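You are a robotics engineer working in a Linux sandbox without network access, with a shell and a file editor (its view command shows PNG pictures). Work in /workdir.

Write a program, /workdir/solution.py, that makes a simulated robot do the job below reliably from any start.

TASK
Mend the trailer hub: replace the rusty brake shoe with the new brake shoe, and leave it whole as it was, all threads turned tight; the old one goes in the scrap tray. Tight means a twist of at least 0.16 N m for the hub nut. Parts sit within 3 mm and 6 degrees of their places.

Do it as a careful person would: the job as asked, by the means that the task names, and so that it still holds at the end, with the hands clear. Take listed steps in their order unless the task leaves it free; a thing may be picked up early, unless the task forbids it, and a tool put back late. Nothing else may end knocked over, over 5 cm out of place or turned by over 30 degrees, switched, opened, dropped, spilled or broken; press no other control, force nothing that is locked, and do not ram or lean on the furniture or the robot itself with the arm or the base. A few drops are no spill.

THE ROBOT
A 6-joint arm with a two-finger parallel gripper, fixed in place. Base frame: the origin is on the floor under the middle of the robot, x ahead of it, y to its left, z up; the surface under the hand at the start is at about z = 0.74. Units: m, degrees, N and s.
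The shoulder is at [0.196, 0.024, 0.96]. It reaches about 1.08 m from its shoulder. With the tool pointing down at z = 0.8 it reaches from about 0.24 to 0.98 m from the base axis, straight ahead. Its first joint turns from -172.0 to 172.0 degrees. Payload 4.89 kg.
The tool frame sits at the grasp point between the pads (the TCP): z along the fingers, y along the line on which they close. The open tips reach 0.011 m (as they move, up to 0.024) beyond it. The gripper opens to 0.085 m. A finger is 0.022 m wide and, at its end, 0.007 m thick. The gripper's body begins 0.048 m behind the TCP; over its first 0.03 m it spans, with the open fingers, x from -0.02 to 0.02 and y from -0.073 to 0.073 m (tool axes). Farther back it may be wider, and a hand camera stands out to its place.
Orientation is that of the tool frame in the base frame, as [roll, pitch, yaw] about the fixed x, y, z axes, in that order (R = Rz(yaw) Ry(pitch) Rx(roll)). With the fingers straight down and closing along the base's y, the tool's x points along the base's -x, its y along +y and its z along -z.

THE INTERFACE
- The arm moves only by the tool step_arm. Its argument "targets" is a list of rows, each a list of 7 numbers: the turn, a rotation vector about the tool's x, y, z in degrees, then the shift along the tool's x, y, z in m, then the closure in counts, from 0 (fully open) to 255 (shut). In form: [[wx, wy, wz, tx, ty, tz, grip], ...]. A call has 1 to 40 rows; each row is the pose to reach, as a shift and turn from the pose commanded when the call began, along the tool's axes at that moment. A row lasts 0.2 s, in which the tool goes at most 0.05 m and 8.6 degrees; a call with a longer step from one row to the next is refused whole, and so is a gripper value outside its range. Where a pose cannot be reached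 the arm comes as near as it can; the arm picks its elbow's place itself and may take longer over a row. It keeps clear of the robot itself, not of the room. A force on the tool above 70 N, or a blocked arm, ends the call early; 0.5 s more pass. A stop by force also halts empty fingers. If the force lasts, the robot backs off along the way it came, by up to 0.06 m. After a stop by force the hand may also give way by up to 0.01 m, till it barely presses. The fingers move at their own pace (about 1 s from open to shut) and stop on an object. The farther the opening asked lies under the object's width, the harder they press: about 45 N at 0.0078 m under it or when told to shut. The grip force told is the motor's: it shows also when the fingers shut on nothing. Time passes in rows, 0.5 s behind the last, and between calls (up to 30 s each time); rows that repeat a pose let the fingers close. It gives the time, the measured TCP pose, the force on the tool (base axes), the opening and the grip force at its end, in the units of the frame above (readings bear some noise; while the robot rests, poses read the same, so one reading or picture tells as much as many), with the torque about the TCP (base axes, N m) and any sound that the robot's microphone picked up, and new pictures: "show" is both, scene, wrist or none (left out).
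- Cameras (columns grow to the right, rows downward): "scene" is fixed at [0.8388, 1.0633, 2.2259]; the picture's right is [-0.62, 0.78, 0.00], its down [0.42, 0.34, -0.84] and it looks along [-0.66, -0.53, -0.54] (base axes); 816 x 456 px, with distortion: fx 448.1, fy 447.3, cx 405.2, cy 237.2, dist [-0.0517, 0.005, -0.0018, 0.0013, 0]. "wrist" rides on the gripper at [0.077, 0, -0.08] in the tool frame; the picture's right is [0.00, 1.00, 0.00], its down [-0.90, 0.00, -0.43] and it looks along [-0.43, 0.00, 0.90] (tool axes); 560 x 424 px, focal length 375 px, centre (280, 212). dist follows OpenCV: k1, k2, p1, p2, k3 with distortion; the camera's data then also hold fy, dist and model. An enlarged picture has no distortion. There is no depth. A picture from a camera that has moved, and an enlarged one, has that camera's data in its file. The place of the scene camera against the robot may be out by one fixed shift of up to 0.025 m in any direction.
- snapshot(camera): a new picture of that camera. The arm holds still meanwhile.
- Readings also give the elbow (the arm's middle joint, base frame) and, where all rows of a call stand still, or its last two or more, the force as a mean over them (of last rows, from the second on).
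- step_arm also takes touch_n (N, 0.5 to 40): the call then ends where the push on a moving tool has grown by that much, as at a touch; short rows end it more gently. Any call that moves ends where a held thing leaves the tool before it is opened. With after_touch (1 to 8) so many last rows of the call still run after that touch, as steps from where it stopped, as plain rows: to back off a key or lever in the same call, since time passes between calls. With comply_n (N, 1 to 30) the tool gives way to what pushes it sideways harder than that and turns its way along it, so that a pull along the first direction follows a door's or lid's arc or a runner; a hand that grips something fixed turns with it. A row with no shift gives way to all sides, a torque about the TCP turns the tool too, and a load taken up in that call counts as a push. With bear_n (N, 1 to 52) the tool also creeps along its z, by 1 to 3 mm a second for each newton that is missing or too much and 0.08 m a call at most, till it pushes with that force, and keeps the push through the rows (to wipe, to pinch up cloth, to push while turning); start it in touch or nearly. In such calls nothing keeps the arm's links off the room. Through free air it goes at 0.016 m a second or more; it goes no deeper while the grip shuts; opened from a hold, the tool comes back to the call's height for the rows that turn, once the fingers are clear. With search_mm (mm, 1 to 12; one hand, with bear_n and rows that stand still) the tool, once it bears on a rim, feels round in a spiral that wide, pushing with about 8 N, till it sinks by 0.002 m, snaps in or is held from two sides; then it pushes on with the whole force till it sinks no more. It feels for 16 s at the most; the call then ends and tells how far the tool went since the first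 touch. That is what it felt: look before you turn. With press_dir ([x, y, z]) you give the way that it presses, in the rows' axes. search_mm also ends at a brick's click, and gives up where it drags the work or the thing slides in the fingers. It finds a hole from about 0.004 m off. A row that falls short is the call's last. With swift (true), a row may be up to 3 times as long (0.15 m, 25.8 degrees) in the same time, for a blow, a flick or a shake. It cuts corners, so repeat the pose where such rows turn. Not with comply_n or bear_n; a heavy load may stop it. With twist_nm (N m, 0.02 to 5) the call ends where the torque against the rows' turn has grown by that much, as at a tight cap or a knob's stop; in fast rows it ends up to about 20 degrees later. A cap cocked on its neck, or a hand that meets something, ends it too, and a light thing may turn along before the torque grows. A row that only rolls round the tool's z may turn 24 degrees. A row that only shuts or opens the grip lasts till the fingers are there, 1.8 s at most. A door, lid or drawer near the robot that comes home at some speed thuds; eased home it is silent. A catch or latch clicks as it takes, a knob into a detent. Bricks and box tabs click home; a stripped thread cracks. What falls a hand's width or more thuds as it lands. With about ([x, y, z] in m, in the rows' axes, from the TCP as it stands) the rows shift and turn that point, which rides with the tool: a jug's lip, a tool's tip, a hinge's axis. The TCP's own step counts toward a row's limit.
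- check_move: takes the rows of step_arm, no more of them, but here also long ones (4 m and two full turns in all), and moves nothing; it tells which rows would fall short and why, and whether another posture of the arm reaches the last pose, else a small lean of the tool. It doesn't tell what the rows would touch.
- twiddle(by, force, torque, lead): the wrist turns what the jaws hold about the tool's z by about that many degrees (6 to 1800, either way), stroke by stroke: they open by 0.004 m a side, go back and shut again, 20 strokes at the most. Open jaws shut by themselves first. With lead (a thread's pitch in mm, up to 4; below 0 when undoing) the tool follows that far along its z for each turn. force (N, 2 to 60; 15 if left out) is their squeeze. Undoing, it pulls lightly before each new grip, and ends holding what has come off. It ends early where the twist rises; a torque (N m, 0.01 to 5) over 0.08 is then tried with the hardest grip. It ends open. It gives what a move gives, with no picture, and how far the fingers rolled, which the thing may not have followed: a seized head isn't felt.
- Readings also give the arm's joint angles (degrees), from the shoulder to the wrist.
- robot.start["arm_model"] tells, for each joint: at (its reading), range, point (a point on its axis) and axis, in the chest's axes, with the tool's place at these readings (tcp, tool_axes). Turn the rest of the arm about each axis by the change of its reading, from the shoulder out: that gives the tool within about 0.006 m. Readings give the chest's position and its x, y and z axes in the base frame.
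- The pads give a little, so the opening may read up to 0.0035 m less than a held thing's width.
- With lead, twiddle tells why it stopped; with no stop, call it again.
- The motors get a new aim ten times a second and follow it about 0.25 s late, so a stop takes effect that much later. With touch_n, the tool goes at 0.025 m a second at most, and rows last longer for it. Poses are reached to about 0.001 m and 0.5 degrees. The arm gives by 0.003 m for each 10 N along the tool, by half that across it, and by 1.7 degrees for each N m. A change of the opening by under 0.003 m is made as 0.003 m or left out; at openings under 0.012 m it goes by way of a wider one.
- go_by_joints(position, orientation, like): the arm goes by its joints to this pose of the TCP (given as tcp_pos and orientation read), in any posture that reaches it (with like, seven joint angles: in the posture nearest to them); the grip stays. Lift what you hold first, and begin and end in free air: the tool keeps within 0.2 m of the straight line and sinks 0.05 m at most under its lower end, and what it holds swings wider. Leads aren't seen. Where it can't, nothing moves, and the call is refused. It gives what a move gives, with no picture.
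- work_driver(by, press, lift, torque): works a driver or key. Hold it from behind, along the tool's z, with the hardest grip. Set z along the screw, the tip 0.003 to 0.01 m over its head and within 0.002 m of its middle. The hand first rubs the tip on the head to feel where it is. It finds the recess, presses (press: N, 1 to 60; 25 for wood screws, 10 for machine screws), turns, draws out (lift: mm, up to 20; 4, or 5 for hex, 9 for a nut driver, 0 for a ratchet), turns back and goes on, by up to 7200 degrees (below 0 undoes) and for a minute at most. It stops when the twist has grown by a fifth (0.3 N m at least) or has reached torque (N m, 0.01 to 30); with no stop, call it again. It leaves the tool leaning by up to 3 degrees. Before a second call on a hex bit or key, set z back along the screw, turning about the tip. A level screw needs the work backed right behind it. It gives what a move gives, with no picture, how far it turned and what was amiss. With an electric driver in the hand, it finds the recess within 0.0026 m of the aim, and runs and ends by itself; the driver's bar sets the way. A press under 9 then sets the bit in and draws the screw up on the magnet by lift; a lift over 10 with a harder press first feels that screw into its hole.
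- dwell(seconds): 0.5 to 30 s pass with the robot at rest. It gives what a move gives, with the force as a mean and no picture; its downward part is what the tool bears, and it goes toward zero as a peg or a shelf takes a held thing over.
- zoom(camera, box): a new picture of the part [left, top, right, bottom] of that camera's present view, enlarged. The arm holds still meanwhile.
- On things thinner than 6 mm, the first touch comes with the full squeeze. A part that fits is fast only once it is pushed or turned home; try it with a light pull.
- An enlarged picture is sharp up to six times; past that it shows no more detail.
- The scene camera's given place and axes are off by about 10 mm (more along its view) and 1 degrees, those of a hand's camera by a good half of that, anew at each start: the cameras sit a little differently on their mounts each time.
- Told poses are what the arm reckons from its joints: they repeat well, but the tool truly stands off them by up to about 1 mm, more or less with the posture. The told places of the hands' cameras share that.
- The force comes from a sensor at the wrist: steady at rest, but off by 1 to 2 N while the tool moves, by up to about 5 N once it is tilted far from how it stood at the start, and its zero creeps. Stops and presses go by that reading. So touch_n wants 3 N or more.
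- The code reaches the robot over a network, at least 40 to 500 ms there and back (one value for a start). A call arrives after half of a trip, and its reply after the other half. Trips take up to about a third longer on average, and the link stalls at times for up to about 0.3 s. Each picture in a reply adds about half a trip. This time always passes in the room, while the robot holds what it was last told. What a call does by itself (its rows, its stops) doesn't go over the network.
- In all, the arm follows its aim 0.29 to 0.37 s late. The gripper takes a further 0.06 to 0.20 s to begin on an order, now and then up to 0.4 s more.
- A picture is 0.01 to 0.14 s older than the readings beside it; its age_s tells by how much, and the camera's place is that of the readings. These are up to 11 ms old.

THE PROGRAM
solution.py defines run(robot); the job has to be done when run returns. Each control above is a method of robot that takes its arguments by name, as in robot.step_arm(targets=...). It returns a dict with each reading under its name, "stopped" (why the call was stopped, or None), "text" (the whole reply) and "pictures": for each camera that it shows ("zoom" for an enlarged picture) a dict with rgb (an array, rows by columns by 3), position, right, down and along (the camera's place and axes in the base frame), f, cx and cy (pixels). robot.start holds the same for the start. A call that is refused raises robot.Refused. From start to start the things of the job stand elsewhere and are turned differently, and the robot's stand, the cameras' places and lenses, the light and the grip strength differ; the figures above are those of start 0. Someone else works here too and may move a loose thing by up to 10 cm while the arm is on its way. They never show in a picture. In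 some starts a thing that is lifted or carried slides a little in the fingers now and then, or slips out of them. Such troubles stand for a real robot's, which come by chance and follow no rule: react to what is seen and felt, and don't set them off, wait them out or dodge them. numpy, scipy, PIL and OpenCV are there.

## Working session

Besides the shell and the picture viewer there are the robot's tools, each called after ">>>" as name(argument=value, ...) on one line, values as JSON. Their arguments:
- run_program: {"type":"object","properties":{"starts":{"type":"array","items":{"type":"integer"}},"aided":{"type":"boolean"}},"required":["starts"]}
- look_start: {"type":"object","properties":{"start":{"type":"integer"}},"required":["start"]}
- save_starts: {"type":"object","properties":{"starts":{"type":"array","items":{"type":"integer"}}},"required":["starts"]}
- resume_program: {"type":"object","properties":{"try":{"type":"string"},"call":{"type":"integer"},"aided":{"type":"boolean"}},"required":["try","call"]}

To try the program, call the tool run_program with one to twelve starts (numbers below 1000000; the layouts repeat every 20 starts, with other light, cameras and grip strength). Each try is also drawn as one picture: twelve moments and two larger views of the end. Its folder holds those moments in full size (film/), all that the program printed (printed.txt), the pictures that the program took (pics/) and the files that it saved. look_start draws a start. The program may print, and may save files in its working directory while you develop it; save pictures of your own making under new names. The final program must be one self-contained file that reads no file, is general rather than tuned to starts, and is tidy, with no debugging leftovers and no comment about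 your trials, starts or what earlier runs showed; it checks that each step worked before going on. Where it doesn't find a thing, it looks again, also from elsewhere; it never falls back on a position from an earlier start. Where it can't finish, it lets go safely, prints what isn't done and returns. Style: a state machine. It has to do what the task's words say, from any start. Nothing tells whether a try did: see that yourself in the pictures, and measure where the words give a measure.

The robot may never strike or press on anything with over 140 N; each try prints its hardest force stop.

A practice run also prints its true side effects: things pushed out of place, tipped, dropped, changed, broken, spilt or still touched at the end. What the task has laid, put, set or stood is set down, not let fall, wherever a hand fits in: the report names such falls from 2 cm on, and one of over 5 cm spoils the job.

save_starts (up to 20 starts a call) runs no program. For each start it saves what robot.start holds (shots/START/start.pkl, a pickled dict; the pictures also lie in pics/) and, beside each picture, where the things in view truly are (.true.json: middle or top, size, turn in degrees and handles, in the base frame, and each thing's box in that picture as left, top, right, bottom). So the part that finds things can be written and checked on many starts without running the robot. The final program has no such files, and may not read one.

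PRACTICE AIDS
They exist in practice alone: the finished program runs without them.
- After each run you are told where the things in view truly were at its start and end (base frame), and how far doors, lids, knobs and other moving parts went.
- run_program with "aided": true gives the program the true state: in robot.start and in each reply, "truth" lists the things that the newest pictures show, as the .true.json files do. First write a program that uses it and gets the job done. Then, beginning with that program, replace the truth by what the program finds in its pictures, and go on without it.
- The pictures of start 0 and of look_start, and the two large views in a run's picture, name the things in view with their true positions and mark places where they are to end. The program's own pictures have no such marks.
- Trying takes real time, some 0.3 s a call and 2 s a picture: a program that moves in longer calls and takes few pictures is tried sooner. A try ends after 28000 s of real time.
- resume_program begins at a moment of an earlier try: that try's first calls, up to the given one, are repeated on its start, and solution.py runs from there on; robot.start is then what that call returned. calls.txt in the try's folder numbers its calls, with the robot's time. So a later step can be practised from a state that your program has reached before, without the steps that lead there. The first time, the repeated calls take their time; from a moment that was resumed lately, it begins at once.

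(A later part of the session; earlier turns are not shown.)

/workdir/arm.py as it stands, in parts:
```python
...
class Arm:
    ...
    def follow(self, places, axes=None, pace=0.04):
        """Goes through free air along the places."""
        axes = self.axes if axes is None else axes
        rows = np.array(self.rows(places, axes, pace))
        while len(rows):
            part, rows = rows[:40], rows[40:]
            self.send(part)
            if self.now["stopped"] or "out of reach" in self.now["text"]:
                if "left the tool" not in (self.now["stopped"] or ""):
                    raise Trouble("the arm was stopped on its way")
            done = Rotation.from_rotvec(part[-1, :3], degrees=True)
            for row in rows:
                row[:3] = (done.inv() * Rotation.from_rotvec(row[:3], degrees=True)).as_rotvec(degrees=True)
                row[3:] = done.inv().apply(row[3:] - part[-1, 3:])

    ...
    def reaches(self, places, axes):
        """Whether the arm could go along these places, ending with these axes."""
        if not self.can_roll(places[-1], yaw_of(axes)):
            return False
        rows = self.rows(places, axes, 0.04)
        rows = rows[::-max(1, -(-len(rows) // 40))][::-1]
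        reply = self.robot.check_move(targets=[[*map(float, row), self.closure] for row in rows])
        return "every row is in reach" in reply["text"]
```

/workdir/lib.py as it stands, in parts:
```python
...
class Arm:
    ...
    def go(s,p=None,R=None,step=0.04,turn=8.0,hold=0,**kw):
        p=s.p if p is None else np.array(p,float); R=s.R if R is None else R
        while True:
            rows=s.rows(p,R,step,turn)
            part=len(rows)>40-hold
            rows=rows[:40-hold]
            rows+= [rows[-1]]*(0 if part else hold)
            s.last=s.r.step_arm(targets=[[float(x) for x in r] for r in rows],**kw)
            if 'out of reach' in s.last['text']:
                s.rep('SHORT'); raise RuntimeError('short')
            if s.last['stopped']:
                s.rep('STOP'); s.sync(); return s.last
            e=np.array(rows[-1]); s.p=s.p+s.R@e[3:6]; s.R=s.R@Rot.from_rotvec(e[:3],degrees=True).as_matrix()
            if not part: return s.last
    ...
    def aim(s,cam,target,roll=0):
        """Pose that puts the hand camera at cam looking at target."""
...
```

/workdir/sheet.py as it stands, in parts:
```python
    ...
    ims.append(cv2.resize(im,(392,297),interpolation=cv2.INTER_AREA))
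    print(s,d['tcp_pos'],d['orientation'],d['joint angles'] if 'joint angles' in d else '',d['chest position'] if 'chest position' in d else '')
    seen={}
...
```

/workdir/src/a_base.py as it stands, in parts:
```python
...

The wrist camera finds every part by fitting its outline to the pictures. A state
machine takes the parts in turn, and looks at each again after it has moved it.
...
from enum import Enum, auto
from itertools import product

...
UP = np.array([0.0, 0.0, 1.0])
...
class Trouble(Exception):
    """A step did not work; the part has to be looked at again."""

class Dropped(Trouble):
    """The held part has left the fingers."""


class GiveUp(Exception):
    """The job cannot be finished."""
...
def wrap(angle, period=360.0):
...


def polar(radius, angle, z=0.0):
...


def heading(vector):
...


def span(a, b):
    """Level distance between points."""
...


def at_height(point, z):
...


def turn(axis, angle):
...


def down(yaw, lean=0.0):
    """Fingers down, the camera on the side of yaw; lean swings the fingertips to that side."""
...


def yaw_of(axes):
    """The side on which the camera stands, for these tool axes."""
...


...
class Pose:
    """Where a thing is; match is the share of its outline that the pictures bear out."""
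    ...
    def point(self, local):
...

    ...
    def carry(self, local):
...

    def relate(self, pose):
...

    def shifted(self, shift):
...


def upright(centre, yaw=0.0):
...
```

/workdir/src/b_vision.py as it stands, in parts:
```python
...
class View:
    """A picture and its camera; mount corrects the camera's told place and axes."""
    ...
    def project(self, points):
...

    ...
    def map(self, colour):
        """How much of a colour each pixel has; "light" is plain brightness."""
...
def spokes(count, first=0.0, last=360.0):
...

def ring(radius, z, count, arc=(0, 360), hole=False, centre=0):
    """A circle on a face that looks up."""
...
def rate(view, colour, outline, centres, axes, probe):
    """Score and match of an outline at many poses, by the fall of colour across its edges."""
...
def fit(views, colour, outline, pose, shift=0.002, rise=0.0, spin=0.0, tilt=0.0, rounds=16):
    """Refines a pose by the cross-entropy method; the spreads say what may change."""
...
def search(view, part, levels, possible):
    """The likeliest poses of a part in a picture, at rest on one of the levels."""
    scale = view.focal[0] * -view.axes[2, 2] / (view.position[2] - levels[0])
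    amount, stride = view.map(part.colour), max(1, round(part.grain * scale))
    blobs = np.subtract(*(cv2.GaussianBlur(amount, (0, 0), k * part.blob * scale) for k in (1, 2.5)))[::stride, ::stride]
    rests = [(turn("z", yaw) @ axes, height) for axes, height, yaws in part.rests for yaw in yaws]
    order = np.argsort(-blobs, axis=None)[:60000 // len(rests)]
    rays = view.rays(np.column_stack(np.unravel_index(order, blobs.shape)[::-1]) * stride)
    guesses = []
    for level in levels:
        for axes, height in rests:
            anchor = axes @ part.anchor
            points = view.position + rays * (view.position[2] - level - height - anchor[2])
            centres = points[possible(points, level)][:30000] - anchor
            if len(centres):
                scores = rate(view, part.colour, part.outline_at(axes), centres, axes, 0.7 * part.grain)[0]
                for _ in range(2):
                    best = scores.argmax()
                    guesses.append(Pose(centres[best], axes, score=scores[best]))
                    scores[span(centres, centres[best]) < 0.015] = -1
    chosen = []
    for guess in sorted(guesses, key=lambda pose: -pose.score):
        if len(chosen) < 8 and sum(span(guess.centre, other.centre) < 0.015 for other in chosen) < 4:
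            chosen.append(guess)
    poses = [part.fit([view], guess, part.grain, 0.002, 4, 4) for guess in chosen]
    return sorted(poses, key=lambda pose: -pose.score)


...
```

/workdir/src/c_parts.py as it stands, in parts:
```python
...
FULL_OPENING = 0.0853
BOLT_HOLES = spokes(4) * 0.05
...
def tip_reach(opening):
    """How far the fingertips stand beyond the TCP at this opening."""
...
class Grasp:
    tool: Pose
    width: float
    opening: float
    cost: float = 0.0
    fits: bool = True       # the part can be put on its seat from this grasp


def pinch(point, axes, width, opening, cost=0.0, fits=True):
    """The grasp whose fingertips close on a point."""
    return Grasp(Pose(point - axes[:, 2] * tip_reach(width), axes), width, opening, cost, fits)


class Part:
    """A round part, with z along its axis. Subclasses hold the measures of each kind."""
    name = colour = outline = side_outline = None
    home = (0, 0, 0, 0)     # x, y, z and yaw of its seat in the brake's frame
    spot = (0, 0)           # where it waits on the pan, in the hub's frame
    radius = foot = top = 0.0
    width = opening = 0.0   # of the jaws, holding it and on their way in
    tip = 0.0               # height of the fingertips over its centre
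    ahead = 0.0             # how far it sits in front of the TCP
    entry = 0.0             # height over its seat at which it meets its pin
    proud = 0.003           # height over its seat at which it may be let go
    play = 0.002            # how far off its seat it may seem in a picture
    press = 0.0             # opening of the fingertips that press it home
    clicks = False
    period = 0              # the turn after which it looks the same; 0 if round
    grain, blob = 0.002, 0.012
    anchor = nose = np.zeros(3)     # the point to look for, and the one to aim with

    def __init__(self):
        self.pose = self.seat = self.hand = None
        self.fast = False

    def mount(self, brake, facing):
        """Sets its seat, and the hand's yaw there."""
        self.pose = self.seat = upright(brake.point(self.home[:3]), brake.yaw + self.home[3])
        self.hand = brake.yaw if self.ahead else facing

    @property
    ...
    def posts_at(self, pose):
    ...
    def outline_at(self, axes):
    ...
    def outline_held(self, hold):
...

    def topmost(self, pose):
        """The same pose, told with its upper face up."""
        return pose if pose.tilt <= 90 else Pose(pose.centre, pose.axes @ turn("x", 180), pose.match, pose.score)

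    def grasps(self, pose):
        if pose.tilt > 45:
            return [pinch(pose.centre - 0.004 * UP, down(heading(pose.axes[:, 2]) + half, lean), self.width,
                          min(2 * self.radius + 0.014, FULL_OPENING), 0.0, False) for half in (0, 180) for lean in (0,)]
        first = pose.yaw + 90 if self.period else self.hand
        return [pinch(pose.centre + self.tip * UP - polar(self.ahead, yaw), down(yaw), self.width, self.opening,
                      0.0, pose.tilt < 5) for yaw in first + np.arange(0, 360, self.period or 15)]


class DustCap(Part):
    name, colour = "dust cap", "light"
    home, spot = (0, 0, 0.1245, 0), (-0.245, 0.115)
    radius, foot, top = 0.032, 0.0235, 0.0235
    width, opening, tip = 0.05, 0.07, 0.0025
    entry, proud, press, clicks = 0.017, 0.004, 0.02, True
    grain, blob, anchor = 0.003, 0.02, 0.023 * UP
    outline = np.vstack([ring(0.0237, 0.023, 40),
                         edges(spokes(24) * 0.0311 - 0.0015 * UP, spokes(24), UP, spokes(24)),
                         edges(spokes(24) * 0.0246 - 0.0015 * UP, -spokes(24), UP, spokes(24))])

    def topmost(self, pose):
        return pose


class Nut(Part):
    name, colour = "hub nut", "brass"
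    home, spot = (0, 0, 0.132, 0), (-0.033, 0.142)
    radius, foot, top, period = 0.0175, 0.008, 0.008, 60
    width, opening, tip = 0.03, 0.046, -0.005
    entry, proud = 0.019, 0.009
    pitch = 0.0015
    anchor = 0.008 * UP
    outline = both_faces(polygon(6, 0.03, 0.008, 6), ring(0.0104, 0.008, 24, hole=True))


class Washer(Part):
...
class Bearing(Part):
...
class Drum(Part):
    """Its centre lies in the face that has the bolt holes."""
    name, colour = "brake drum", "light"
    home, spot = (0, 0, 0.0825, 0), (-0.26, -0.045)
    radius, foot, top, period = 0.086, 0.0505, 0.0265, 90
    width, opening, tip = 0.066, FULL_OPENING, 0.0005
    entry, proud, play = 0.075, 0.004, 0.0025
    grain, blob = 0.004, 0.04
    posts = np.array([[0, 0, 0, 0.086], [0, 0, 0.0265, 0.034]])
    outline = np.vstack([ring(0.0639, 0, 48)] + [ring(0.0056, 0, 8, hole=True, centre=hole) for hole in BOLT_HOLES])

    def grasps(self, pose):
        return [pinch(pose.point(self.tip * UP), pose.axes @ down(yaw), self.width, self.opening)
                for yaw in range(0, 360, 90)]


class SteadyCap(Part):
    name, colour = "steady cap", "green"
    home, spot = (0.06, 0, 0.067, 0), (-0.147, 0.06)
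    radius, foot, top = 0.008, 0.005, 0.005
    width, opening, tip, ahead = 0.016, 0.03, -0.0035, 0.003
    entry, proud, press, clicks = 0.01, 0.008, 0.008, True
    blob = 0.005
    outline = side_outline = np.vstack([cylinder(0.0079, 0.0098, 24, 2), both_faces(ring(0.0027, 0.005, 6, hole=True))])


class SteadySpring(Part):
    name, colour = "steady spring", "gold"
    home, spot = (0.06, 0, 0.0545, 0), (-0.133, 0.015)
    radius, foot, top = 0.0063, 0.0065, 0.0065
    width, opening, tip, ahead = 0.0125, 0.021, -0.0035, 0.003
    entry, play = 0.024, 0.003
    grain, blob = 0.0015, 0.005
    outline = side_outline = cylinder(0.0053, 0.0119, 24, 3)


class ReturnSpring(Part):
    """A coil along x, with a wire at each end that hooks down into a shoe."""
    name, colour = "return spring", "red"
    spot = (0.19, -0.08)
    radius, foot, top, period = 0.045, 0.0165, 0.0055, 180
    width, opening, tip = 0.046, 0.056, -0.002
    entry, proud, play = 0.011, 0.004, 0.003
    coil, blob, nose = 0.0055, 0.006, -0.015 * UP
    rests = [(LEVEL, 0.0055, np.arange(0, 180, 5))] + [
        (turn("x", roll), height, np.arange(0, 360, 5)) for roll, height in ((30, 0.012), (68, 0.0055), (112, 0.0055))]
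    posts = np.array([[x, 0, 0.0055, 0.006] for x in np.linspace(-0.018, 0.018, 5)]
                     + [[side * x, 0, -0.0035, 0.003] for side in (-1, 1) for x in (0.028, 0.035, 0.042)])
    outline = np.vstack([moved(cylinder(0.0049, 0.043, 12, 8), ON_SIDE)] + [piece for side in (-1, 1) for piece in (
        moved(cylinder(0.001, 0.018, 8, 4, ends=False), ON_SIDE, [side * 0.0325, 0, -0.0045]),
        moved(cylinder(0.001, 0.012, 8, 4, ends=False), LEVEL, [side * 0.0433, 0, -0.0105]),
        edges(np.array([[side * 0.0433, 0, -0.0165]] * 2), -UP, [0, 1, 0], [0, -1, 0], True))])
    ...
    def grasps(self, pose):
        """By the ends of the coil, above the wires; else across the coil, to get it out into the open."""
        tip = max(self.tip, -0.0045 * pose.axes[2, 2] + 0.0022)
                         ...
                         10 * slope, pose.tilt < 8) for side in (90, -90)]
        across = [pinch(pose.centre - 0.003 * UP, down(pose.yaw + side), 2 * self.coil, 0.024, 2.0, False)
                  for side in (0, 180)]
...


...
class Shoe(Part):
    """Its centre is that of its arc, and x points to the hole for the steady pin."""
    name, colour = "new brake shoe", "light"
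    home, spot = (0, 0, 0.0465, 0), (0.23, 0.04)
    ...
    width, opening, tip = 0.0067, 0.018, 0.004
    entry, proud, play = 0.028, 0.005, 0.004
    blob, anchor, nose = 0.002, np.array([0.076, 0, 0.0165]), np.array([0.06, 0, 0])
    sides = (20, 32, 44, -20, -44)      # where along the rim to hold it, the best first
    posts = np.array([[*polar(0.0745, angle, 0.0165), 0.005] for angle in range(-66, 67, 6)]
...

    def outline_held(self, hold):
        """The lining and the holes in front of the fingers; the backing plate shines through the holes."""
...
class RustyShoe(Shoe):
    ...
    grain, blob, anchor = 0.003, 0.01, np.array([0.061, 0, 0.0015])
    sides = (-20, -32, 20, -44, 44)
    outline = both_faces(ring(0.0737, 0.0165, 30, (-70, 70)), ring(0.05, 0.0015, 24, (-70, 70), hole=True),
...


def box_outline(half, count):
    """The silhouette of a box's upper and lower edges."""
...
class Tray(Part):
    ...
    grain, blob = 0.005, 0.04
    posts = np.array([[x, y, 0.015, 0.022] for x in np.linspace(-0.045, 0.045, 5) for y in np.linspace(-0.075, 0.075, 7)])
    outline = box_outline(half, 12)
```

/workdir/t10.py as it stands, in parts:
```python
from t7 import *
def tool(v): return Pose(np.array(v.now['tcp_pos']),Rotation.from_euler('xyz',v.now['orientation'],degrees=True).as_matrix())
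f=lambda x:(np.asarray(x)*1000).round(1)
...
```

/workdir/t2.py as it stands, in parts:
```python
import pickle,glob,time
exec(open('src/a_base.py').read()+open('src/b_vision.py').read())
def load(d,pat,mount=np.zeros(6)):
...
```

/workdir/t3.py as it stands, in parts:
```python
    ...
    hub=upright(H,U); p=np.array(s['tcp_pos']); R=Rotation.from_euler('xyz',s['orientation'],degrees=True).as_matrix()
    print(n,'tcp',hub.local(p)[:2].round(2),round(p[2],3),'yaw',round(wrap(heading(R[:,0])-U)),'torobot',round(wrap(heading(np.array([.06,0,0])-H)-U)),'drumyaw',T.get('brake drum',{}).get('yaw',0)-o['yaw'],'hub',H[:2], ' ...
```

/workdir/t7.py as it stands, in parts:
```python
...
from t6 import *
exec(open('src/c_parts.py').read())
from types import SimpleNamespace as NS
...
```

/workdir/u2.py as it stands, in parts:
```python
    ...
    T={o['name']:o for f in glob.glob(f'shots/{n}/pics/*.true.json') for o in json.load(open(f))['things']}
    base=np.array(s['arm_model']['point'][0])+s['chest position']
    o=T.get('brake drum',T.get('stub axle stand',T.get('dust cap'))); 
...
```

View /workdir/m.png

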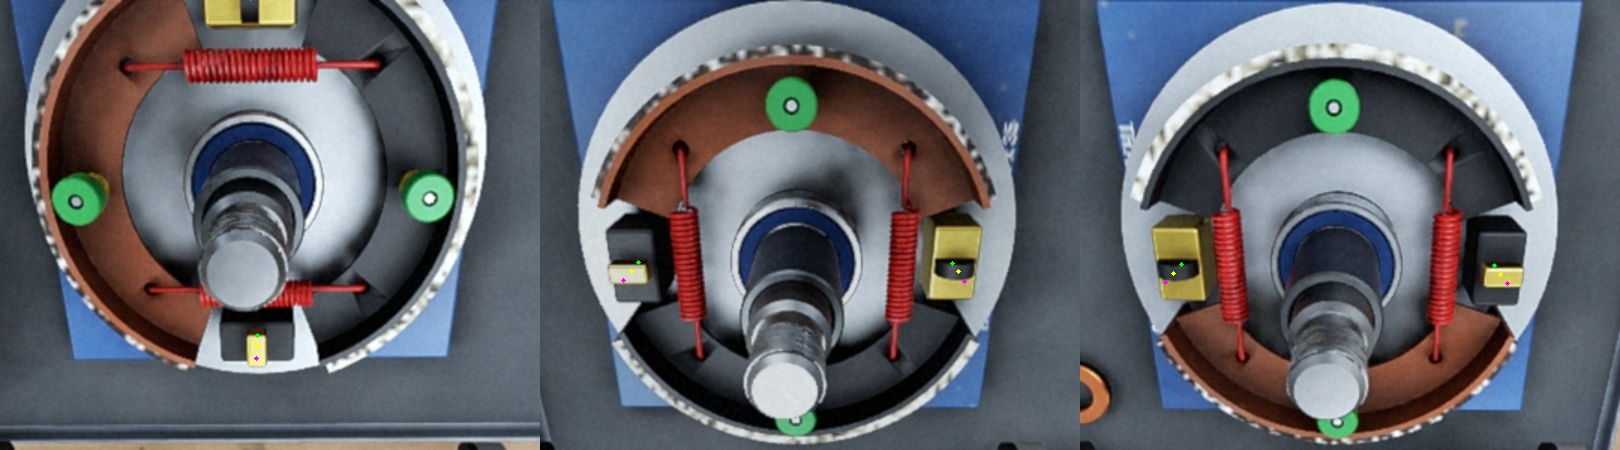

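```bash
cd /workdir && python - <<'EOF'
import re
p='src/b_vision.py'; s=open(p).read()
old=s[s.index("    order = np.argsort(-blobs"):s.index("    chosen = []")]
new='''    order = np.argsort(-blobs, axis=None)[:20000]
    rays = view.rays(np.column_stack(np.unravel_index(order, blobs.shape)[::-1]) * stride)
    guesses = []
    for level in levels:
        fall = view.position[2] - level
        usable = rays[possible(view.position + rays * (fall - part.foot - part.anchor[2]), level)][:100000 // len(rests)]
        for axes, height in rests if len(usable) else ():
            anchor = axes @ part.anchor
            centres = view.position + usable * (fall - height - anchor[2]) - anchor
            scores = rate(view, part.colour, part.outline_at(axes), centres, axes, 0.7 * part.grain)[0]
            for _ in range(2):
                best = scores.argmax()
                guesses.append(Pose(centres[best], axes, score=scores[best]))
                scores[span(centres, centres[best]) < 0.015] = -1
'''
s=s.replace(old,new); open(p,'w').write(s)

p='src/c_parts.py'; s=open(p).read()
def rep(a,b,n=1):
    global s
    assert s.count(a)>=1,a
    s=s.replace(a,b) if n==0 else s.replace(a,b,n)
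rep('''    fits: bool = True       # the part can be put on its seat from this grasp
''','''    fits: bool = True       # the part can be put on its seat from this grasp

    def leaned(self, lean):
        """The same grasp with the hand swung about the fingertips."""
        tips = self.tool.point(tip_reach(self.width) * UP) + 0.011 * abs(np.sin(np.radians(lean))) * UP
        return pinch(tips, self.tool.axes @ turn("y", lean), self.width, self.opening, self.cost + abs(lean) / 10, False)
''')
rep('''    name = colour = outline = side_outline = None
''','''    name = colour = outline = side_outline = None
    kin = None              # parts of one kin can be mistaken for each other
''')
rep('''    tip = 0.0               # height of the fingertips over its centre
''','''    squeeze = FULL_OPENING  # how far under its width the jaws are sent
    tip = 0.0               # height of the fingertips over its centre
''')
rep('''    clicks = False
''','''    clicks = False          # it is heard to go home
    sways = False           # it may hang askew in the jaws
    sided = False           # it matters which face is up
    spin = 0.0              # how far it may seem turned on its seat
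''')
rep('''        self.pose = self.seat = self.hand = None
        self.fast = False

    def mount(self, brake, facing):
        """Sets its seat, and the hand's yaw there."""
        self.pose = self.seat = upright(brake.point(self.home[:3]), brake.yaw + self.home[3])
        self.hand = brake.yaw if self.ahead else facing
''','''        self.pose = self.seat = None
        self.hand = self.gaze = self.side = None    # the hand's yaw: at the seat, to look at the seat, where it is now
        self.seated = self.fast = False

    def mount(self, frame, facing, gaze):
        """Puts it on its seat in this frame."""
        self.pose = self.seat = upright(frame.point(self.home), frame.yaw)
        self.hand, self.gaze, self.side = gaze if self.ahead else facing, gaze, gaze
        self.seated = self.fast = True
        return self

    def off_seat(self, pose):
        return span(pose.point(self.nose), self.seat.point(self.nose))

    def slant(self, axes):
        """By how many degrees it is off upright."""
        return np.degrees(np.arccos(np.clip(axes[2, 2] if self.sided else abs(axes[2, 2]), -1, 1)))

    def depth(self, axes):
        """How far it reaches below its centre."""
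        return self.foot * abs(axes[2, 2]) + min(self.width / 2, self.girth) * np.hypot(*axes[2, :2])

    def righting(self, hold):
        """The leans of the hand with the slant that each leaves it at, the best first."""
        slants = [(lean, self.slant(down(0, lean) @ hold.axes)) for lean in (0, *range(-22, -5, 4), *range(6, 61, 6))]
        return sorted(slants, key=lambda pair: pair[1] + 0.1 * abs(pair[0]))
''')
rep('''    home = (0, 0, 0, 0)     # x, y, z and yaw of its seat in the brake's frame''','''    home = (0, 0, 0)        # its seat, in the brake's frame''')
rep('''    radius = foot = top = 0.0
''','''    radius = foot = top = 0.0
    girth = np.inf
''')
s=re.sub(r'\((0|0\.06), (0|side \* 0\.0413), (0\.\d+), 0\)',r'(\1, \2, \3)',s)
rep('''    def topmost(self, pose):
        """The same pose, told with its upper face up."""
        return pose if pose.tilt <= 90 else Pose(pose.centre, pose.axes @ turn("x", 180), pose.match, pose.score)

''','')
rep('''    def topmost(self, pose):
        return pose

''','',0)
rep('''            return [pinch(pose.centre - 0.004 * UP, down(heading(pose.axes[:, 2]) + half, lean), self.width,
                          min(2 * self.radius + 0.014, FULL_OPENING), 0.0, False) for half in (0, 180) for lean in (0,)]''',
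'''            return [pinch(pose.centre - 0.004 * UP, down(heading(pose.axes[:, 2]) + half), self.width,
                          min(2 * self.radius + 0.014, FULL_OPENING), fits=False) for half in (0, 180)]''')
rep('''                      0.0, pose.tilt < 5) for''','''                      fits=pose.tilt < 5) for''')
rep('''entry, proud, press, clicks = 0.017, 0.004, 0.02, True''','''entry, proud, press, clicks, sided = 0.042, 0.004, 0.02, True, True''')
rep('''    name, colour = "hub nut", "brass"''','''    name, colour, kin = "hub nut", "brass", "brass"''')
rep('''    entry, proud = 0.019, 0.009
    pitch = 0.0015''','''    entry, proud, spin = 0.019, 0.009, 20
    pitch, torque = 0.0015, 0.35''')
rep('''entry, proud, play = 0.075, 0.004, 0.0025''','''entry, proud, play, spin, sided = 0.115, 0.004, 0.0025, 2, True''')
rep('''    name, colour = "steady cap", "green"''','''    name, colour, kin = "steady cap", "green", "cap"''')
rep('''    name, colour = "steady spring", "gold"''','''    name, colour, kin = "steady spring", "gold", "brass"''')
rep('''    entry, play = 0.024, 0.003''','''    entry, play, squeeze = 0.024, 0.003, 0.0045''')
rep('''    name, colour = "return spring", "red"
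    spot = (0.19, -0.08)
    radius, foot, top, period = 0.045, 0.0165, 0.0055, 180
    width, opening, tip = 0.046, 0.056, -0.002
    entry, proud, play = 0.011, 0.004, 0.003
    coil, blob, nose = 0.0055, 0.006, -0.015 * UP''','''    name, colour, kin = "return spring", "red", "spring"
    radius, foot, top, girth, period = 0.045, 0.0165, 0.0055, 0.0055, 180
    width, opening, tip, squeeze = 0.046, 0.056, -0.002, 0.008
    entry, proud, play, spin, sways, sided = 0.011, 0.004, 0.003, 1.5, True, True
    blob, nose = 0.006, -0.015 * UP''')
rep('''        self.home = (0, side * 0.0413, 0.0535)''','''        self.home, self.spot = (0, side * 0.0413, 0.0535), (-side * 0.077, 0.077)''')
rep('2 * self.coil','2 * self.girth')
rep('''    name, colour = "new brake shoe", "light"''','''    name, colour, kin = "new brake shoe", "light", "shoe"''')
rep('''    entry, proud, play = 0.028, 0.005, 0.004''','''    entry, proud, play, spin, sways = 0.033, 0.005, 0.004, 1, True''')
rep('''sides = (20, 32, 44, -20, -44)      #''','''sides = (20, 32, 13, -20, 56, -56)  #''')
rep('''sides = (-20, -32, 20, -44, 44)''','''sides = (-20, -32, 20, -56, 56)''')
rep('''    posts = np.array([[x, y, 0.015, 0.022] for x in np.linspace(-0.045, 0.045, 5) for y in np.linspace(-0.075, 0.075, 7)])
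    outline = box_outline(half, 12)
''','''    spot, floor = (0.3, 0.1), 0.004
    outline = box_outline(half, 12)
    posts = np.array([[x, y, 0.015, 0.004] if abs(x) > 0.06 or abs(y) > 0.09 else [x, y, -0.011, 0.008]
                      for x in np.linspace(-0.063, 0.063, 11) for y in np.linspace(-0.093, 0.093, 15)])


class Block(Part):
    """The adjuster or the expander, between the ends of the shoes."""
    kin, home = "brass", (0, 0.061, 0.063)
    posts = np.array([[x, 0, 0, 0.009] for x in (-0.007, 0.007)])
''')
s=s.replace('''UP, spokes(24))])


class Nut''','''UP, spokes(24))])


class Nut''')
open(p,'w').write(s)
EOF
cat > src/d_arm.py <<'EOF'


# ---------------------------------------------------------------- the arm

GIVE = 0.0003   # metres by which the arm yields along the tool, for each newton


class Arm:
    """Moves the tool in the base frame. aim is the pose last commanded, which rows are counted from."""

    def __init__(self, robot):
        self.robot = robot
        self.now = robot.start
        self.aim = self.pose
        self.gap = FULL_OPENING
        self.least_width = None
        self.sounds = ""
        model = robot.start["arm_model"]
        self.base = np.array(model["point"][0]) + robot.start["chest position"]
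        self.side_step = abs((np.array(model["tcp"]) - model["point"][0]) @ model["axis"][1])
        self.roll_limit = model["range"][6][1] - 2

    @property
    def pose(self):
        return Pose(np.array(self.now["tcp_pos"], float),
                    Rotation.from_euler("xyz", self.now["orientation"], degrees=True).as_matrix())

    @property
    def force(self):
        return np.array(self.now["force"], float)

    @property
    def opening(self):
        return self.now["grip_width"]

    @property
    def roll(self):
        return self.now["joint angles"][6]

    @property
    def holding(self):
        return self.least_width is not None

    def posture(self, tool):
        """The angles of the first and the last joint, with the fingers down."""
        swing = heading(tool.centre - self.base) - np.degrees(np.arcsin(min(1, self.side_step / span(tool.centre, self.base))))
        return swing, wrap(swing + 180 - yaw_of(tool.axes))

    def can_roll(self, tool):
        return abs(self.posture(tool)[1]) < self.roll_limit

    def path(self, places, axes, pace):
        """Poses along a polyline. The tool turns on the level stretches, the way that the wrist's range allows."""
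        line = np.vstack([self.aim.centre, *places])
        swing, roll = self.posture(Pose(line[-1], axes))
        rough = wrap(swing - self.now["joint angles"][0]) - (roll - self.roll)
        spin = rough + wrap(yaw_of(axes) - yaw_of(self.aim.axes) - rough)
        rest = Rotation.from_matrix(self.aim.axes.T @ turn("z", -spin) @ axes).as_rotvec()
        angle = abs(spin) + np.degrees(np.linalg.norm(rest))
        weights = span(line[1:], line[:-1]) + 1e-9
        weights[1:-1] += 1e-3
        shares = np.r_[0, np.cumsum(weights)] / weights.sum()
        poses = []
        for start, end, before, after in zip(line, line[1:], shares, shares[1:]):
            count = int(np.ceil(max(np.linalg.norm(end - start) / pace, angle * (after - before) / 8, 1e-6)))
            for step in np.arange(1, count + 1) / count:
                share = before + (after - before) * step
                poses.append(Pose(start + (end - start) * step,
                                  turn("z", spin * share) @ self.aim.axes @ Rotation.from_rotvec(rest * share).as_matrix()))
        return poses

    def row(self, pose, gap):
        local = self.aim.relate(pose)
        closure = int(np.clip(round(255 * (1 - gap / FULL_OPENING)), 0, 255))
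        return [*map(float, Rotation.from_matrix(local.axes).as_rotvec(degrees=True)), *map(float, local.centre), closure]

    def take(self, reply):
        self.now = reply
        self.sounds += "".join(line for line in reply["text"].split("\n") if line.startswith("heard"))

    def check_hold(self):
        if self.holding and self.opening < self.least_width:
            self.least_width = None
            raise Trouble("it has left the fingers")

    def send(self, steps, **options):
        """Runs steps of (pose, opening); tells whether a touch ended them."""
        resumed = 0
        while steps:
            batch, start = steps[:40], self.aim
            self.take(self.robot.step_arm(targets=[self.row(*step) for step in batch], **options))
            stopped = self.now["stopped"] or ("out of reach" if "out of reach" in self.now["text"] else "")
            self.aim, self.gap = batch[-1]
            if not stopped:
                self.follow_reading()
                self.check_hold()
                steps = steps[40:]
                continue
            if "as much as was asked" in stopped:
                self.aim = Pose(at_height(self.aim.centre, self.pose.centre[2]), self.aim.axes)
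                self.check_hold()
                return True
            self.aim = self.pose
            self.check_hold()
            resumed += 1
            if "left the tool" not in stopped or resumed > 3:
                raise Trouble(f"the arm was stopped: {stopped}")
            lengths = [np.linalg.norm(np.divide(self.row(*step)[:6], [8] * 3 + [0.03] * 3)) for step in batch]
            steps = steps[int(np.argmin(lengths)):]
        return False

    def follow_reading(self):
        """Keeps the aim from drifting away from the readings, while nothing bears on the tool."""
        if np.linalg.norm(self.force) < 3:
            miss = self.aim.relate(self.pose)
            twist = np.clip(Rotation.from_matrix(miss.axes).as_rotvec(), -0.01, 0.01)
            shift = miss.centre - 0.85 * np.clip(miss.centre, -0.0012, 0.0012)
            self.aim = self.aim.carry(Pose(shift, Rotation.from_rotvec(0.15 * twist).as_matrix()))

    def go(self, places, axes=None, pace=0.03, gap=None):
        """Goes through free air. A new opening is taken at the first place, or before setting out to a single one."""
        gap = self.gap if gap is None else gap
        poses = self.path(places, self.aim.axes if axes is None else axes, pace)
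        if len(places) > 1:
            first = int(np.argmin([np.linalg.norm(pose.centre - places[0]) for pose in poses]))
        else:
            first, poses = 0, [self.aim] * (gap != self.gap) + poses
        self.send([(pose, self.gap if k < first else gap) for k, pose in enumerate(poses)])

    def rise(self, height, pace=0.02):
        self.go([self.aim.centre + height * UP], pace=pace)

    def feel(self, place, force=4.0):
        """Lines up over place by the reading and goes down to it; tells whether it met something."""
        miss = place - self.pose.centre
        depth = max(-miss[2], 0.001)
        start = self.aim.shifted(at_height(miss, 0))
        count = int(np.clip(np.ceil(depth / 0.004), 2, 39))
        return self.send([(start.shifted(-depth * k / count * UP), self.gap) for k in range(count + 1)], touch_n=force)

    def push(self, depth):
        """Aims this much lower, slowly, and stays there."""
        poses = self.path([self.aim.centre - depth * UP], self.aim.axes, 0.0025)
        self.send([(pose, self.gap) for pose in poses + poses[-1:]])

    def close(self, width, squeeze):
        """Closes on a thing of this width, and from then on watches that it stays."""
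        gap = max(0.0, width - squeeze)
        self.send([(self.aim, gap)])
        if abs(self.opening - width) > 0.003:
            raise Trouble("the fingers have not closed on it")
        self.least_width = max(0.8 * width, gap + 0.0015)

    def release(self, gap, lift):
        self.least_width = None
        self.send([(pose, gap) for pose in [self.aim] + self.path([self.aim.centre + lift * UP], self.aim.axes, 0.02)])

    def spin(self, angle, lift=0.0, gap=None):
        """Sets the opening and rolls the tool, anticlockwise from above."""
        count = max(1, int(np.ceil(abs(angle) / 20)))
        self.send([(Pose(self.aim.centre + lift * UP * k / count, self.aim.axes @ turn("z", -angle * k / count)),
                    self.gap if gap is None else gap) for k in range(count + 1)])

    def screw(self, pitch, torque):
        """Runs a right-hand thread down and ends open; tells whether the twist rose to the torque."""
        self.least_width = None
        for _ in range(4):
            self.take(self.robot.twiddle(by=1800, force=20, lead=1000 * pitch, torque=torque))
            self.aim, self.gap = self.pose, self.opening
            if self.now["stopped"]:
                return "rose to the torque" in self.now["stopped"]
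        return False

    def reaches(self, tool):
        if not self.can_roll(tool):
            return False
        poses = self.path([tool.centre + 0.06 * UP, tool.centre], tool.axes, 0.05)
        poses = poses[::-int(np.ceil(len(poses) / 40))][::-1]
        reply = self.robot.check_move(targets=[self.row(pose, self.gap) for pose in poses])
        return "every row is in reach" in reply["text"]
EOF
cat > src/e_bench.py <<'EOF'


# ---------------------------------------------------------------- the bench

# Whatever stands in the way is a set of posts: x, y, z of the top, and radius.

PLATE, BACKING, WEB = 0.012, 0.03, 0.048    # levels over the pan
STAND = np.array([[0, 0, 0.143, 0.0125], [0, 0, 0.103, 0.0165], [0, 0, 0.053, 0.026], [0, 0, BACKING, 0.09],
                  [0.06, 0, 0.072, 0.002], [-0.06, 0, 0.072, 0.002]]
                 + [[x, y, PLATE, 0.018] for x, y in product(np.linspace(-0.078, 0.078, 7), repeat=2)]
                 + [[x, y, top, 0.03] for x in np.arange(-0.3, 0.31, 0.04) for y, top in ((-0.225, 0.12), (-0.27, 0.26))])
PAN_MIDDLE, PAN_HALF = np.array([0, 0.02]), np.array([0.42, 0.17])
MARGIN = 0.018


def hand_slabs(opening):
    """Fingertips, knuckles, body, camera and wrist, as the ranges of x and y at some z of the tool."""
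    half = opening / 2
    return [((-0.011, 0.011), (side * half, side * (half + reach)), z) for side in (-1, 1)
            for reach, z in ((0.007, tip_reach(opening)), (0.014, -0.012), (0.03, -0.03))] + [
        ((-0.02, 0.02), (-0.073, 0.073), -0.048), ((0.05, 0.1), (-0.035, 0.035), -0.06),
        ((-0.04, 0.04), (-0.04, 0.04), -0.08), ((-0.05, 0.05), (-0.05, 0.05), -0.14),
        ((-0.06, 0.06), (-0.06, 0.06), -0.2), ((-0.06, 0.06), (-0.06, 0.06), -0.3)]


def hand_room(tool, opening, posts):
    """The least distance between the hand and the posts."""
    points = tool.point([[x, y, z] for xs, ys, z in hand_slabs(opening)
                         for x in np.linspace(*xs, 5) for y in np.linspace(*ys, 2 + int(abs(ys[1] - ys[0]) / 0.012))])
    return np.maximum(span(points[:, None], posts[:, :3]) - posts[:, 3], points[:, 2:] - posts[:, 2]).min()


def floor_room(posts, others):
    """The least level distance between two sets of posts."""
    return (span(posts[:, None], others) - posts[:, 3:] - others[:, 3]).min(initial=np.inf)


def arch(points):
    """The corners of the upper hull of points in a row."""
    excess = points[:, 2] - np.linspace(points[0, 2], points[-1, 2], len(points))
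    peak = excess.argmax()
    return [points[0], points[-1]] if excess[peak] < 0.002 else arch(points[:peak + 1])[:-1] + arch(points[peak:])


class Bench:
    """What stands where. The hub's frame lies on the pan, with y towards the robot."""

    def __init__(self, hub, things, drum):
        self.hub, self.things, self.drum = hub, things, drum
        self.level = hub.centre[2]
        self.stand = np.c_[hub.point(STAND[:, :3]), STAND[:, 3]]

    def others(self, part):
        return [thing for thing in self.things if thing is not part and thing.pose is not None]

    def posts(self, without=None):
        return np.vstack([self.stand] + [thing.posts_at(thing.pose) for thing in self.others(without)])

    def route(self, start, end, opening, part=None, hold=None):
        """Places between two tool poses, that take the hand and its load over everything however it turns."""
        discs = [(np.hypot(max(map(abs, xs)), max(map(abs, ys))), z) for xs, ys, z in hand_slabs(opening)]
        lowest = 0.09
        if hold is not None:
            depth = hold.centre[2] + part.depth(down(0) @ hold.axes) + 0.004
            discs.append(((span(hold.point(part.posts[:, :3]), np.zeros(3)) + part.posts[:, 3]).max(), depth))
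            lowest = 0.04 + depth
        lowest += 0.15 * max(np.hypot(*pose.axes[:2, 2]) for pose in (start, end))
        radii, depths = np.transpose(discs)
        posts = self.posts(part if hold is not None else None)
        line = np.linspace(start.centre, end.centre, 2 + int(span(start.centre, end.centre) / 0.01))
        near = (span(line[:, None], posts[:, :3]) - posts[:, 3])[..., None] < radii + MARGIN
        needed = np.where(near, posts[:, 2:3] + depths + MARGIN, self.level + lowest).max((1, 2))
        line[:, 2] = np.maximum(line[:, 2], np.maximum(needed, self.level + lowest))
        return arch(line) + [end.centre]

    def over(self, tool):
        """The same pose, raised till the open hand is clear."""
        posts = self.posts()
        while hand_room(tool, FULL_OPENING, posts) < 0.01:
            tool = tool.shifted(0.005 * UP)
        return tool

    def ledges(self, part):
        """The levels on which a part may lie, each with the centre and radius of its extent."""
        hub, drum = self.hub.centre, self.drum
        ledges = {self.level: (hub, 1.0)}
        if part.seat is None:
            return ledges
        ledges[self.level + PLATE] = hub, 0.135
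        if part is drum or not drum.seated:
            ledges.update({self.level + BACKING: (hub, 0.095), self.level + WEB: (hub, 0.08)})
        if part is not drum:
            ledges[drum.pose.centre[2]] = drum.pose.centre, drum.radius
        for share in (0.2, 0.6, 1.0):
            ledges[part.seat.centre[2] - part.foot + share * part.entry] = part.seat.point(part.anchor), 0.015
        return ledges

    def search(self, view, part, mirages):
        """Poses of a part in a picture, leaving out its kin and the places where it proved not to be."""
        ledges = self.ledges(part)
        decoys = np.vstack([np.zeros((0, 4)), *mirages] + [thing.posts_at(thing.pose) for thing in self.others(part)
                                                           if part.kin and thing.kin == part.kin])

        def possible(points, level):
            u, v, _ = self.hub.local(points).T
            free = (span(points, ledges[level][0]) < ledges[level][1]) & (abs(u) < 0.55) & (v > -0.18) & (v < 0.35)
            if level == self.level:
                free &= np.maximum(abs(u), abs(v)) > 0.095
            rays = (points - view.position) / (view.position[2] - points[:, 2:])
            for decoy in decoys:
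                free &= span(view.position + rays * (view.position[2] - decoy[2]), decoy[:3]) > decoy[3] + 0.004
            return free

        return search(view, part, list(ledges), possible)

    def rest_near(self, part, pose):
        """The way of lying flat on a ledge that comes nearest to a pose."""
        axes, height, _ = max(part.rests, key=lambda rest: rest[0][2] @ pose.axes[2])
        levels = [level for level, (centre, radius) in self.ledges(part).items()
                  if radius > 0.05 and span(pose.point(part.anchor), centre) < radius]
        level = min(levels, key=lambda level: abs(level + height - pose.centre[2]))
        change = pose.axes @ axes.T
        yaw = heading([change[0, 0] + change[1, 1], change[1, 0] - change[0, 1]])
        return Pose(at_height(pose.centre, level + height), turn("z", yaw) @ axes)

    def kept_free(self, part):
        """The places on the pan that big parts will need."""
        return np.array([[*self.hub.point([*thing.spot, 0]), thing.radius] for thing in self.others(part)
                         if thing.seated and isinstance(thing, (Drum, ReturnSpring))]).reshape(-1, 4)

    def is_aside(self, part):
        """Whether a part lies low, off the brake and in nothing's way."""
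        posts = part.posts_at(part.pose)
        taken = np.vstack([[*self.hub.centre, 0.096], self.kept_free(part)]
                          + [thing.posts_at(thing.pose) for thing in self.others(part)])
        low = part.pose.centre[2] < self.level + PLATE + part.depth(part.pose.axes) + 0.003
        return low and floor_room(posts, taken) > 0.002

    def berths(self, part, hold, opening):
        """Tool poses that set the held part down as upright as can be, the best first."""
        posts, spot = self.posts(part), self.hub.point([*part.spot, 0])
        taken = np.vstack([posts, self.kept_free(part)])
        leans = part.righting(hold)

        def lowered(place, yaw, lean, depth=None):
            axes = down(yaw, lean)
            pose = Pose(np.zeros(3), axes).carry(hold)
            shift = place - at_height(pose.point(part.posts[:, :3].mean(0)), pose.centre[2])
            return Pose(shift + (depth or part.depth(pose.axes)) * UP, axes)

        if isinstance(part, ReturnSpring):      # across a corner of the plate, where its hooks hang free
            twist = Pose(np.zeros(3), down(0)).carry(hold).yaw
            corners = sorted((self.hub.point(polar(0.109, angle, PLATE)) for angle in range(45, 360, 90)),
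                             key=lambda corner: span(corner, spot))
            loose = np.vstack([thing.posts_at(thing.pose) for thing in self.others(part)])
            for (lean, slant), corner, askew, half in product(leans, corners, (0, 14, -14), (0, 180)):
                outward = heading(corner - self.hub.centre)
                tool = lowered(corner, outward + wrap(90 - twist, 180) + half + askew, lean, part.girth)
                if (slant < 40 and floor_room(part.posts_at(tool.carry(hold)), loose) > 0.006
                        and hand_room(tool.shifted(0.008 * UP), opening, posts) > 0.004):
                    yield tool
        grid = self.hub.point([[u, v, 0] for u in np.arange(-0.38, 0.39, 0.02) for v in np.arange(-0.12, 0.17, 0.02)])
        places = sorted((place for place in [spot, *grid] if floor_room(np.r_[place, 0][None], taken) > 0.018),
                        key=lambda place: span(place, spot))
        for lean in dict.fromkeys((leans[0][0], 0)):
            yaws = [part.hand + k for k in (0, 30, -30, 60, -60, 90, -90, 180)]
            for place, yaw in product(places, [self.hub.yaw, self.hub.yaw + 180] if lean > 25 else yaws):
                tool = lowered(place, yaw, lean)
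                footprint = part.posts_at(tool.carry(hold))
                inside = (abs(self.hub.local(footprint[:, :3])[:, :2] - PAN_MIDDLE) + footprint[:, 3:] < PAN_HALF - 0.015).all()
                if inside and floor_room(footprint, taken) > 0.015 and hand_room(tool, opening, posts) > 0.008:
                    yield tool
EOF
cat > src/f_job.py <<'EOF'


# ---------------------------------------------------------------- the job

class State(Enum):
    NEXT = auto()
    FIND_HUB = auto()
    CALIBRATE = auto()
    SURVEY = auto()
    LOCATE = auto()
    APPROACH = auto()
    GRIP = auto()
    LOOSEN = auto()
    SET_DOWN = auto()
    INSERT = auto()
    PRESS = auto()
    TIGHTEN = auto()
    RECOVER = auto()
    DONE = auto()


class Goal(Enum):
    HUB = "measure the hub"
    BRAKE = "measure the brake"
    FOUND = "find the {}"
    PARKED = "take off the {}"
    SCRAPPED = "scrap the {}"
    FITTED = "fit the {}"


BENCH_TOP = 0.745   # roughly; a touch on the hub gives the true level
ROUNDS = 14         # how often one step of the plan may be begun


class Job:
    """Each state is the method of its name, which returns the next state."""

    def __init__(self, robot):
        self.robot, self.arm = robot, Arm(robot)
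        self.mount = np.zeros(6)
        self.hub = self.bench = None
        self.dust_cap, self.drum, self.tray = DustCap(), Drum(), Tray()
        self.old_shoe, self.new_shoe = RustyShoe(), Shoe()
        self.hub_parts = [self.dust_cap, Nut(), Washer(), Bearing(), self.drum]
        self.springs = [ReturnSpring(-1), ReturnSpring(1)]
        self.brake_parts = [SteadyCap(), SteadySpring(), *self.springs]
        self.plan = [(Goal.HUB, None), (Goal.FOUND, self.tray), (Goal.FOUND, self.new_shoe),
                     *((Goal.PARKED, part) for part in self.hub_parts), (Goal.BRAKE, None),
                     *((Goal.PARKED, part) for part in self.brake_parts),
                     (Goal.SCRAPPED, self.old_shoe), (Goal.FITTED, self.new_shoe),
                     *((Goal.FITTED, part) for part in self.brake_parts[::-1] + self.springs + self.hub_parts[::-1])]
        self.step = -1
        self.goal = self.part = self.view = self.grasp = self.hold = None
        self.rounds = self.presses = 0
        self.mirages = []

    def run(self):
        state = State.NEXT
        try:
            while state is not State.DONE:
                try:
                    state = getattr(self, state.name.lower())()
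                except (Trouble, self.robot.Refused) as trouble:
                    print(f"{self.describe(self.goal, self.part)}: {trouble}")
                    self.count_round()
                    state = State.RECOVER
            print("The hub has its new shoe and is whole again; the rusty shoe is in the scrap tray.")
        except GiveUp as reason:
            print(f"Giving up: {reason}. Not done:", "; ".join(self.describe(*step) for step in self.plan[self.step:]))
        self.withdraw()

    @staticmethod
    def describe(goal, part):
        return goal.value.format(part and part.name)

    def count_round(self):
        self.rounds += 1
        if self.rounds > ROUNDS:
            raise GiveUp("too many attempts")

    def first_state(self):
        return {Goal.HUB: State.FIND_HUB, Goal.BRAKE: State.SURVEY}.get(self.goal, State.LOCATE)

    # ---- moving and looking

    @property
    def facing(self):
        return self.hub.yaw + 90

    def move(self, tool, gap=None):
        arm = self.arm
        opening = arm.opening if gap is None else gap
        turned = Rotation.from_matrix(arm.aim.axes.T @ tool.axes).magnitude()
        if span(arm.aim.centre, tool.centre) < 0.008 and turned < 0.15 and opening < arm.opening + 0.003:
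            places = [tool.centre]
        else:
            places = self.bench.route(arm.aim, tool, max(opening, arm.opening), self.part, self.hold)
        arm.go(places, tool.axes, gap=gap)

    def look(self):
        self.view = View(self.robot.snapshot(camera="wrist")["pictures"]["wrist"], self.mount)
        return self.view

    def look_from(self, place, yaw):
        """A picture from this place or from one nearer to the robot; None where there is none."""
        for inward in (0, 0.04, 0.08, 0.14):
            tool = self.bench.over(Pose(place + polar(inward, heading(self.arm.base - place)), down(yaw)))
            if self.arm.reaches(tool):
                self.move(tool, FULL_OPENING)
                return self.look()
        return None

    def lookouts(self, part):
        """Places and yaws to look for a part from: over where it should be, then all over the pan."""
        last = self.hub.point([*part.spot, 0])
        if part.pose is not None:
            last = part.pose.point(part.posts[:, :3].mean(0))
            height = max(self.bench.level + (0.19 if span(last, self.hub.centre) < 0.09 else 0.135), last[2] + 0.04 + part.radius)
            yield at_height(last, height), part.side
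            for spin in (0, 90, -90):
                yield at_height(last + polar(0.03, self.facing + spin), height + 0.04), self.facing + spin
        tour = [(u, 0.11, 90) for u in (-0.33, -0.17, 0, 0.17, 0.33)] + [(-0.08, -0.08, 180), (0.08, -0.08, 0)]
        tour += [(u, 0.24, 90) for u in (-0.2, 0.1, 0.35)]
        for u, v, yaw in sorted(tour, key=lambda stop: span(self.hub.point([*stop[:2], 0]), last) + (stop[1] > 0.2)):
            yield self.hub.point([u, v, 0.23]), self.hub.yaw + yaw

    def recognise(self, view, part):
        """Looks for a part in a picture: on its seat, where it was left, then anywhere."""
        if part.pose is not None:
            if part.seat is not None and part.off_seat(part.pose) < 0.04:
                pose = part.fit([view], part.seat, 0.001, spin=part.spin)
                askew = part.period >= 180 and abs(wrap(pose.yaw - part.seat.yaw)) > 4
                if pose.match > 0.5 and part.off_seat(pose) < part.play and not askew:
                    part.pose, part.seated = Pose(part.seat.centre, pose.axes), True
                    return True
            pose = part.fit([view], part.pose, 0.002, spin=3)
            if not part.seated and pose.match > 0.8:
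                part.pose = pose
                return True
        poses = [pose for pose in self.bench.search(view, part, self.mirages) if pose.match > 0.7]
        if poses:
            part.pose, part.seated, part.side = poses[0], False, yaw_of(self.arm.aim.axes)
        return bool(poses)

    def sight(self, part):
        for _ in range(2):
            for place, yaw in list(self.lookouts(part)):
                view = self.look_from(place, yaw)
                if view is not None and self.recognise(view, part):
                    return
            self.mirages = []
        raise GiveUp(f"the {part.name} is nowhere to be seen")

    # ---- states that measure

    def next(self):
        self.step += 1
        if self.step == len(self.plan):
            return State.DONE
        self.goal, self.part = self.plan[self.step]
        self.rounds = self.presses = 0
        self.mirages = []
        return self.first_state()

    def find_hub(self):
        """Looks round from where the hand stands, till it sees the drum's face with its bolt holes."""
        arm, drum = self.arm, self.drum
        start = arm.aim.centre
        inward = heading(arm.base - start)
        glances = [Pose(start + lift * UP, down(inward + spin, -15)) for lift in (0, 0.12) for spin in (0, 55, 110, -55, -110)]
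        for tool in [None] + glances:
            if tool is not None:
                if not arm.reaches(tool):
                    continue
                arm.go([tool.centre], tool.axes)
            view = self.look()
            level = BENCH_TOP + drum.home[2] - drum.foot
            poses = search(view, drum, [level], lambda points, _: span(points, view.position) < 0.8)
            if poses and poses[0].score > 0.36:
                yaw = heading(arm.base - poses[0].centre) - 90
                self.hub = upright(at_height(poses[0].centre, BENCH_TOP), yaw + wrap(poses[0].yaw - yaw, 90))
                return State.CALIBRATE
        raise GiveUp("the hub is nowhere to be seen")

    def calibrate(self):
        """Feels for the level of the hub, and finds its place and the camera's from the bolt holes."""
        arm, drum, cap = self.arm, self.drum, self.dust_cap
        above = self.hub.point([0, 0.04, 0.33])
        arm.go([at_height(arm.aim.centre, max(arm.aim.centre[2], above[2])), above], down(self.facing))
        face = drum.fit([self.look()], self.hub.carry(upright(drum.home)), 0.005, 0.005, 2, rounds=24)
        if face.score < 0.36:
            raise Trouble("that was not the hub")
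        top = at_height(face.centre, BENCH_TOP + cap.home[2] + cap.top + tip_reach(0.01))
        arm.go([top + 0.02 * UP], gap=0.01)
        if not arm.feel(top - 0.02 * UP):
            raise Trouble("the dust cap is not there")
        level = BENCH_TOP + arm.pose.centre[2] - top[2]
        face = upright(at_height(face.centre, level + drum.home[2]), face.yaw)
        arm.rise(0.03)
        sightings = []
        for yaw, v, height in ((90, 0, 0.2), (200, 0, 0.2), (200, 0, 0.28), (90, -0.05, 0.24), (-10, 0, 0.28), (-10, 0, 0.2)):
            tool = Pose(face.point([0, v, height - drum.home[2]]), down(face.yaw + yaw))
            if arm.reaches(tool):
                arm.go([arm.aim.centre, tool.centre], tool.axes, gap=FULL_OPENING)
                view = self.look()
                seen = drum.fit([view], face, 0.005, 0.006, 1, rounds=24)
                holes = [fit([view], "light", ring(0.0056, 0, 24, hole=True), upright(seen.point(hole)), 0.0005) for hole in BOLT_HOLES]
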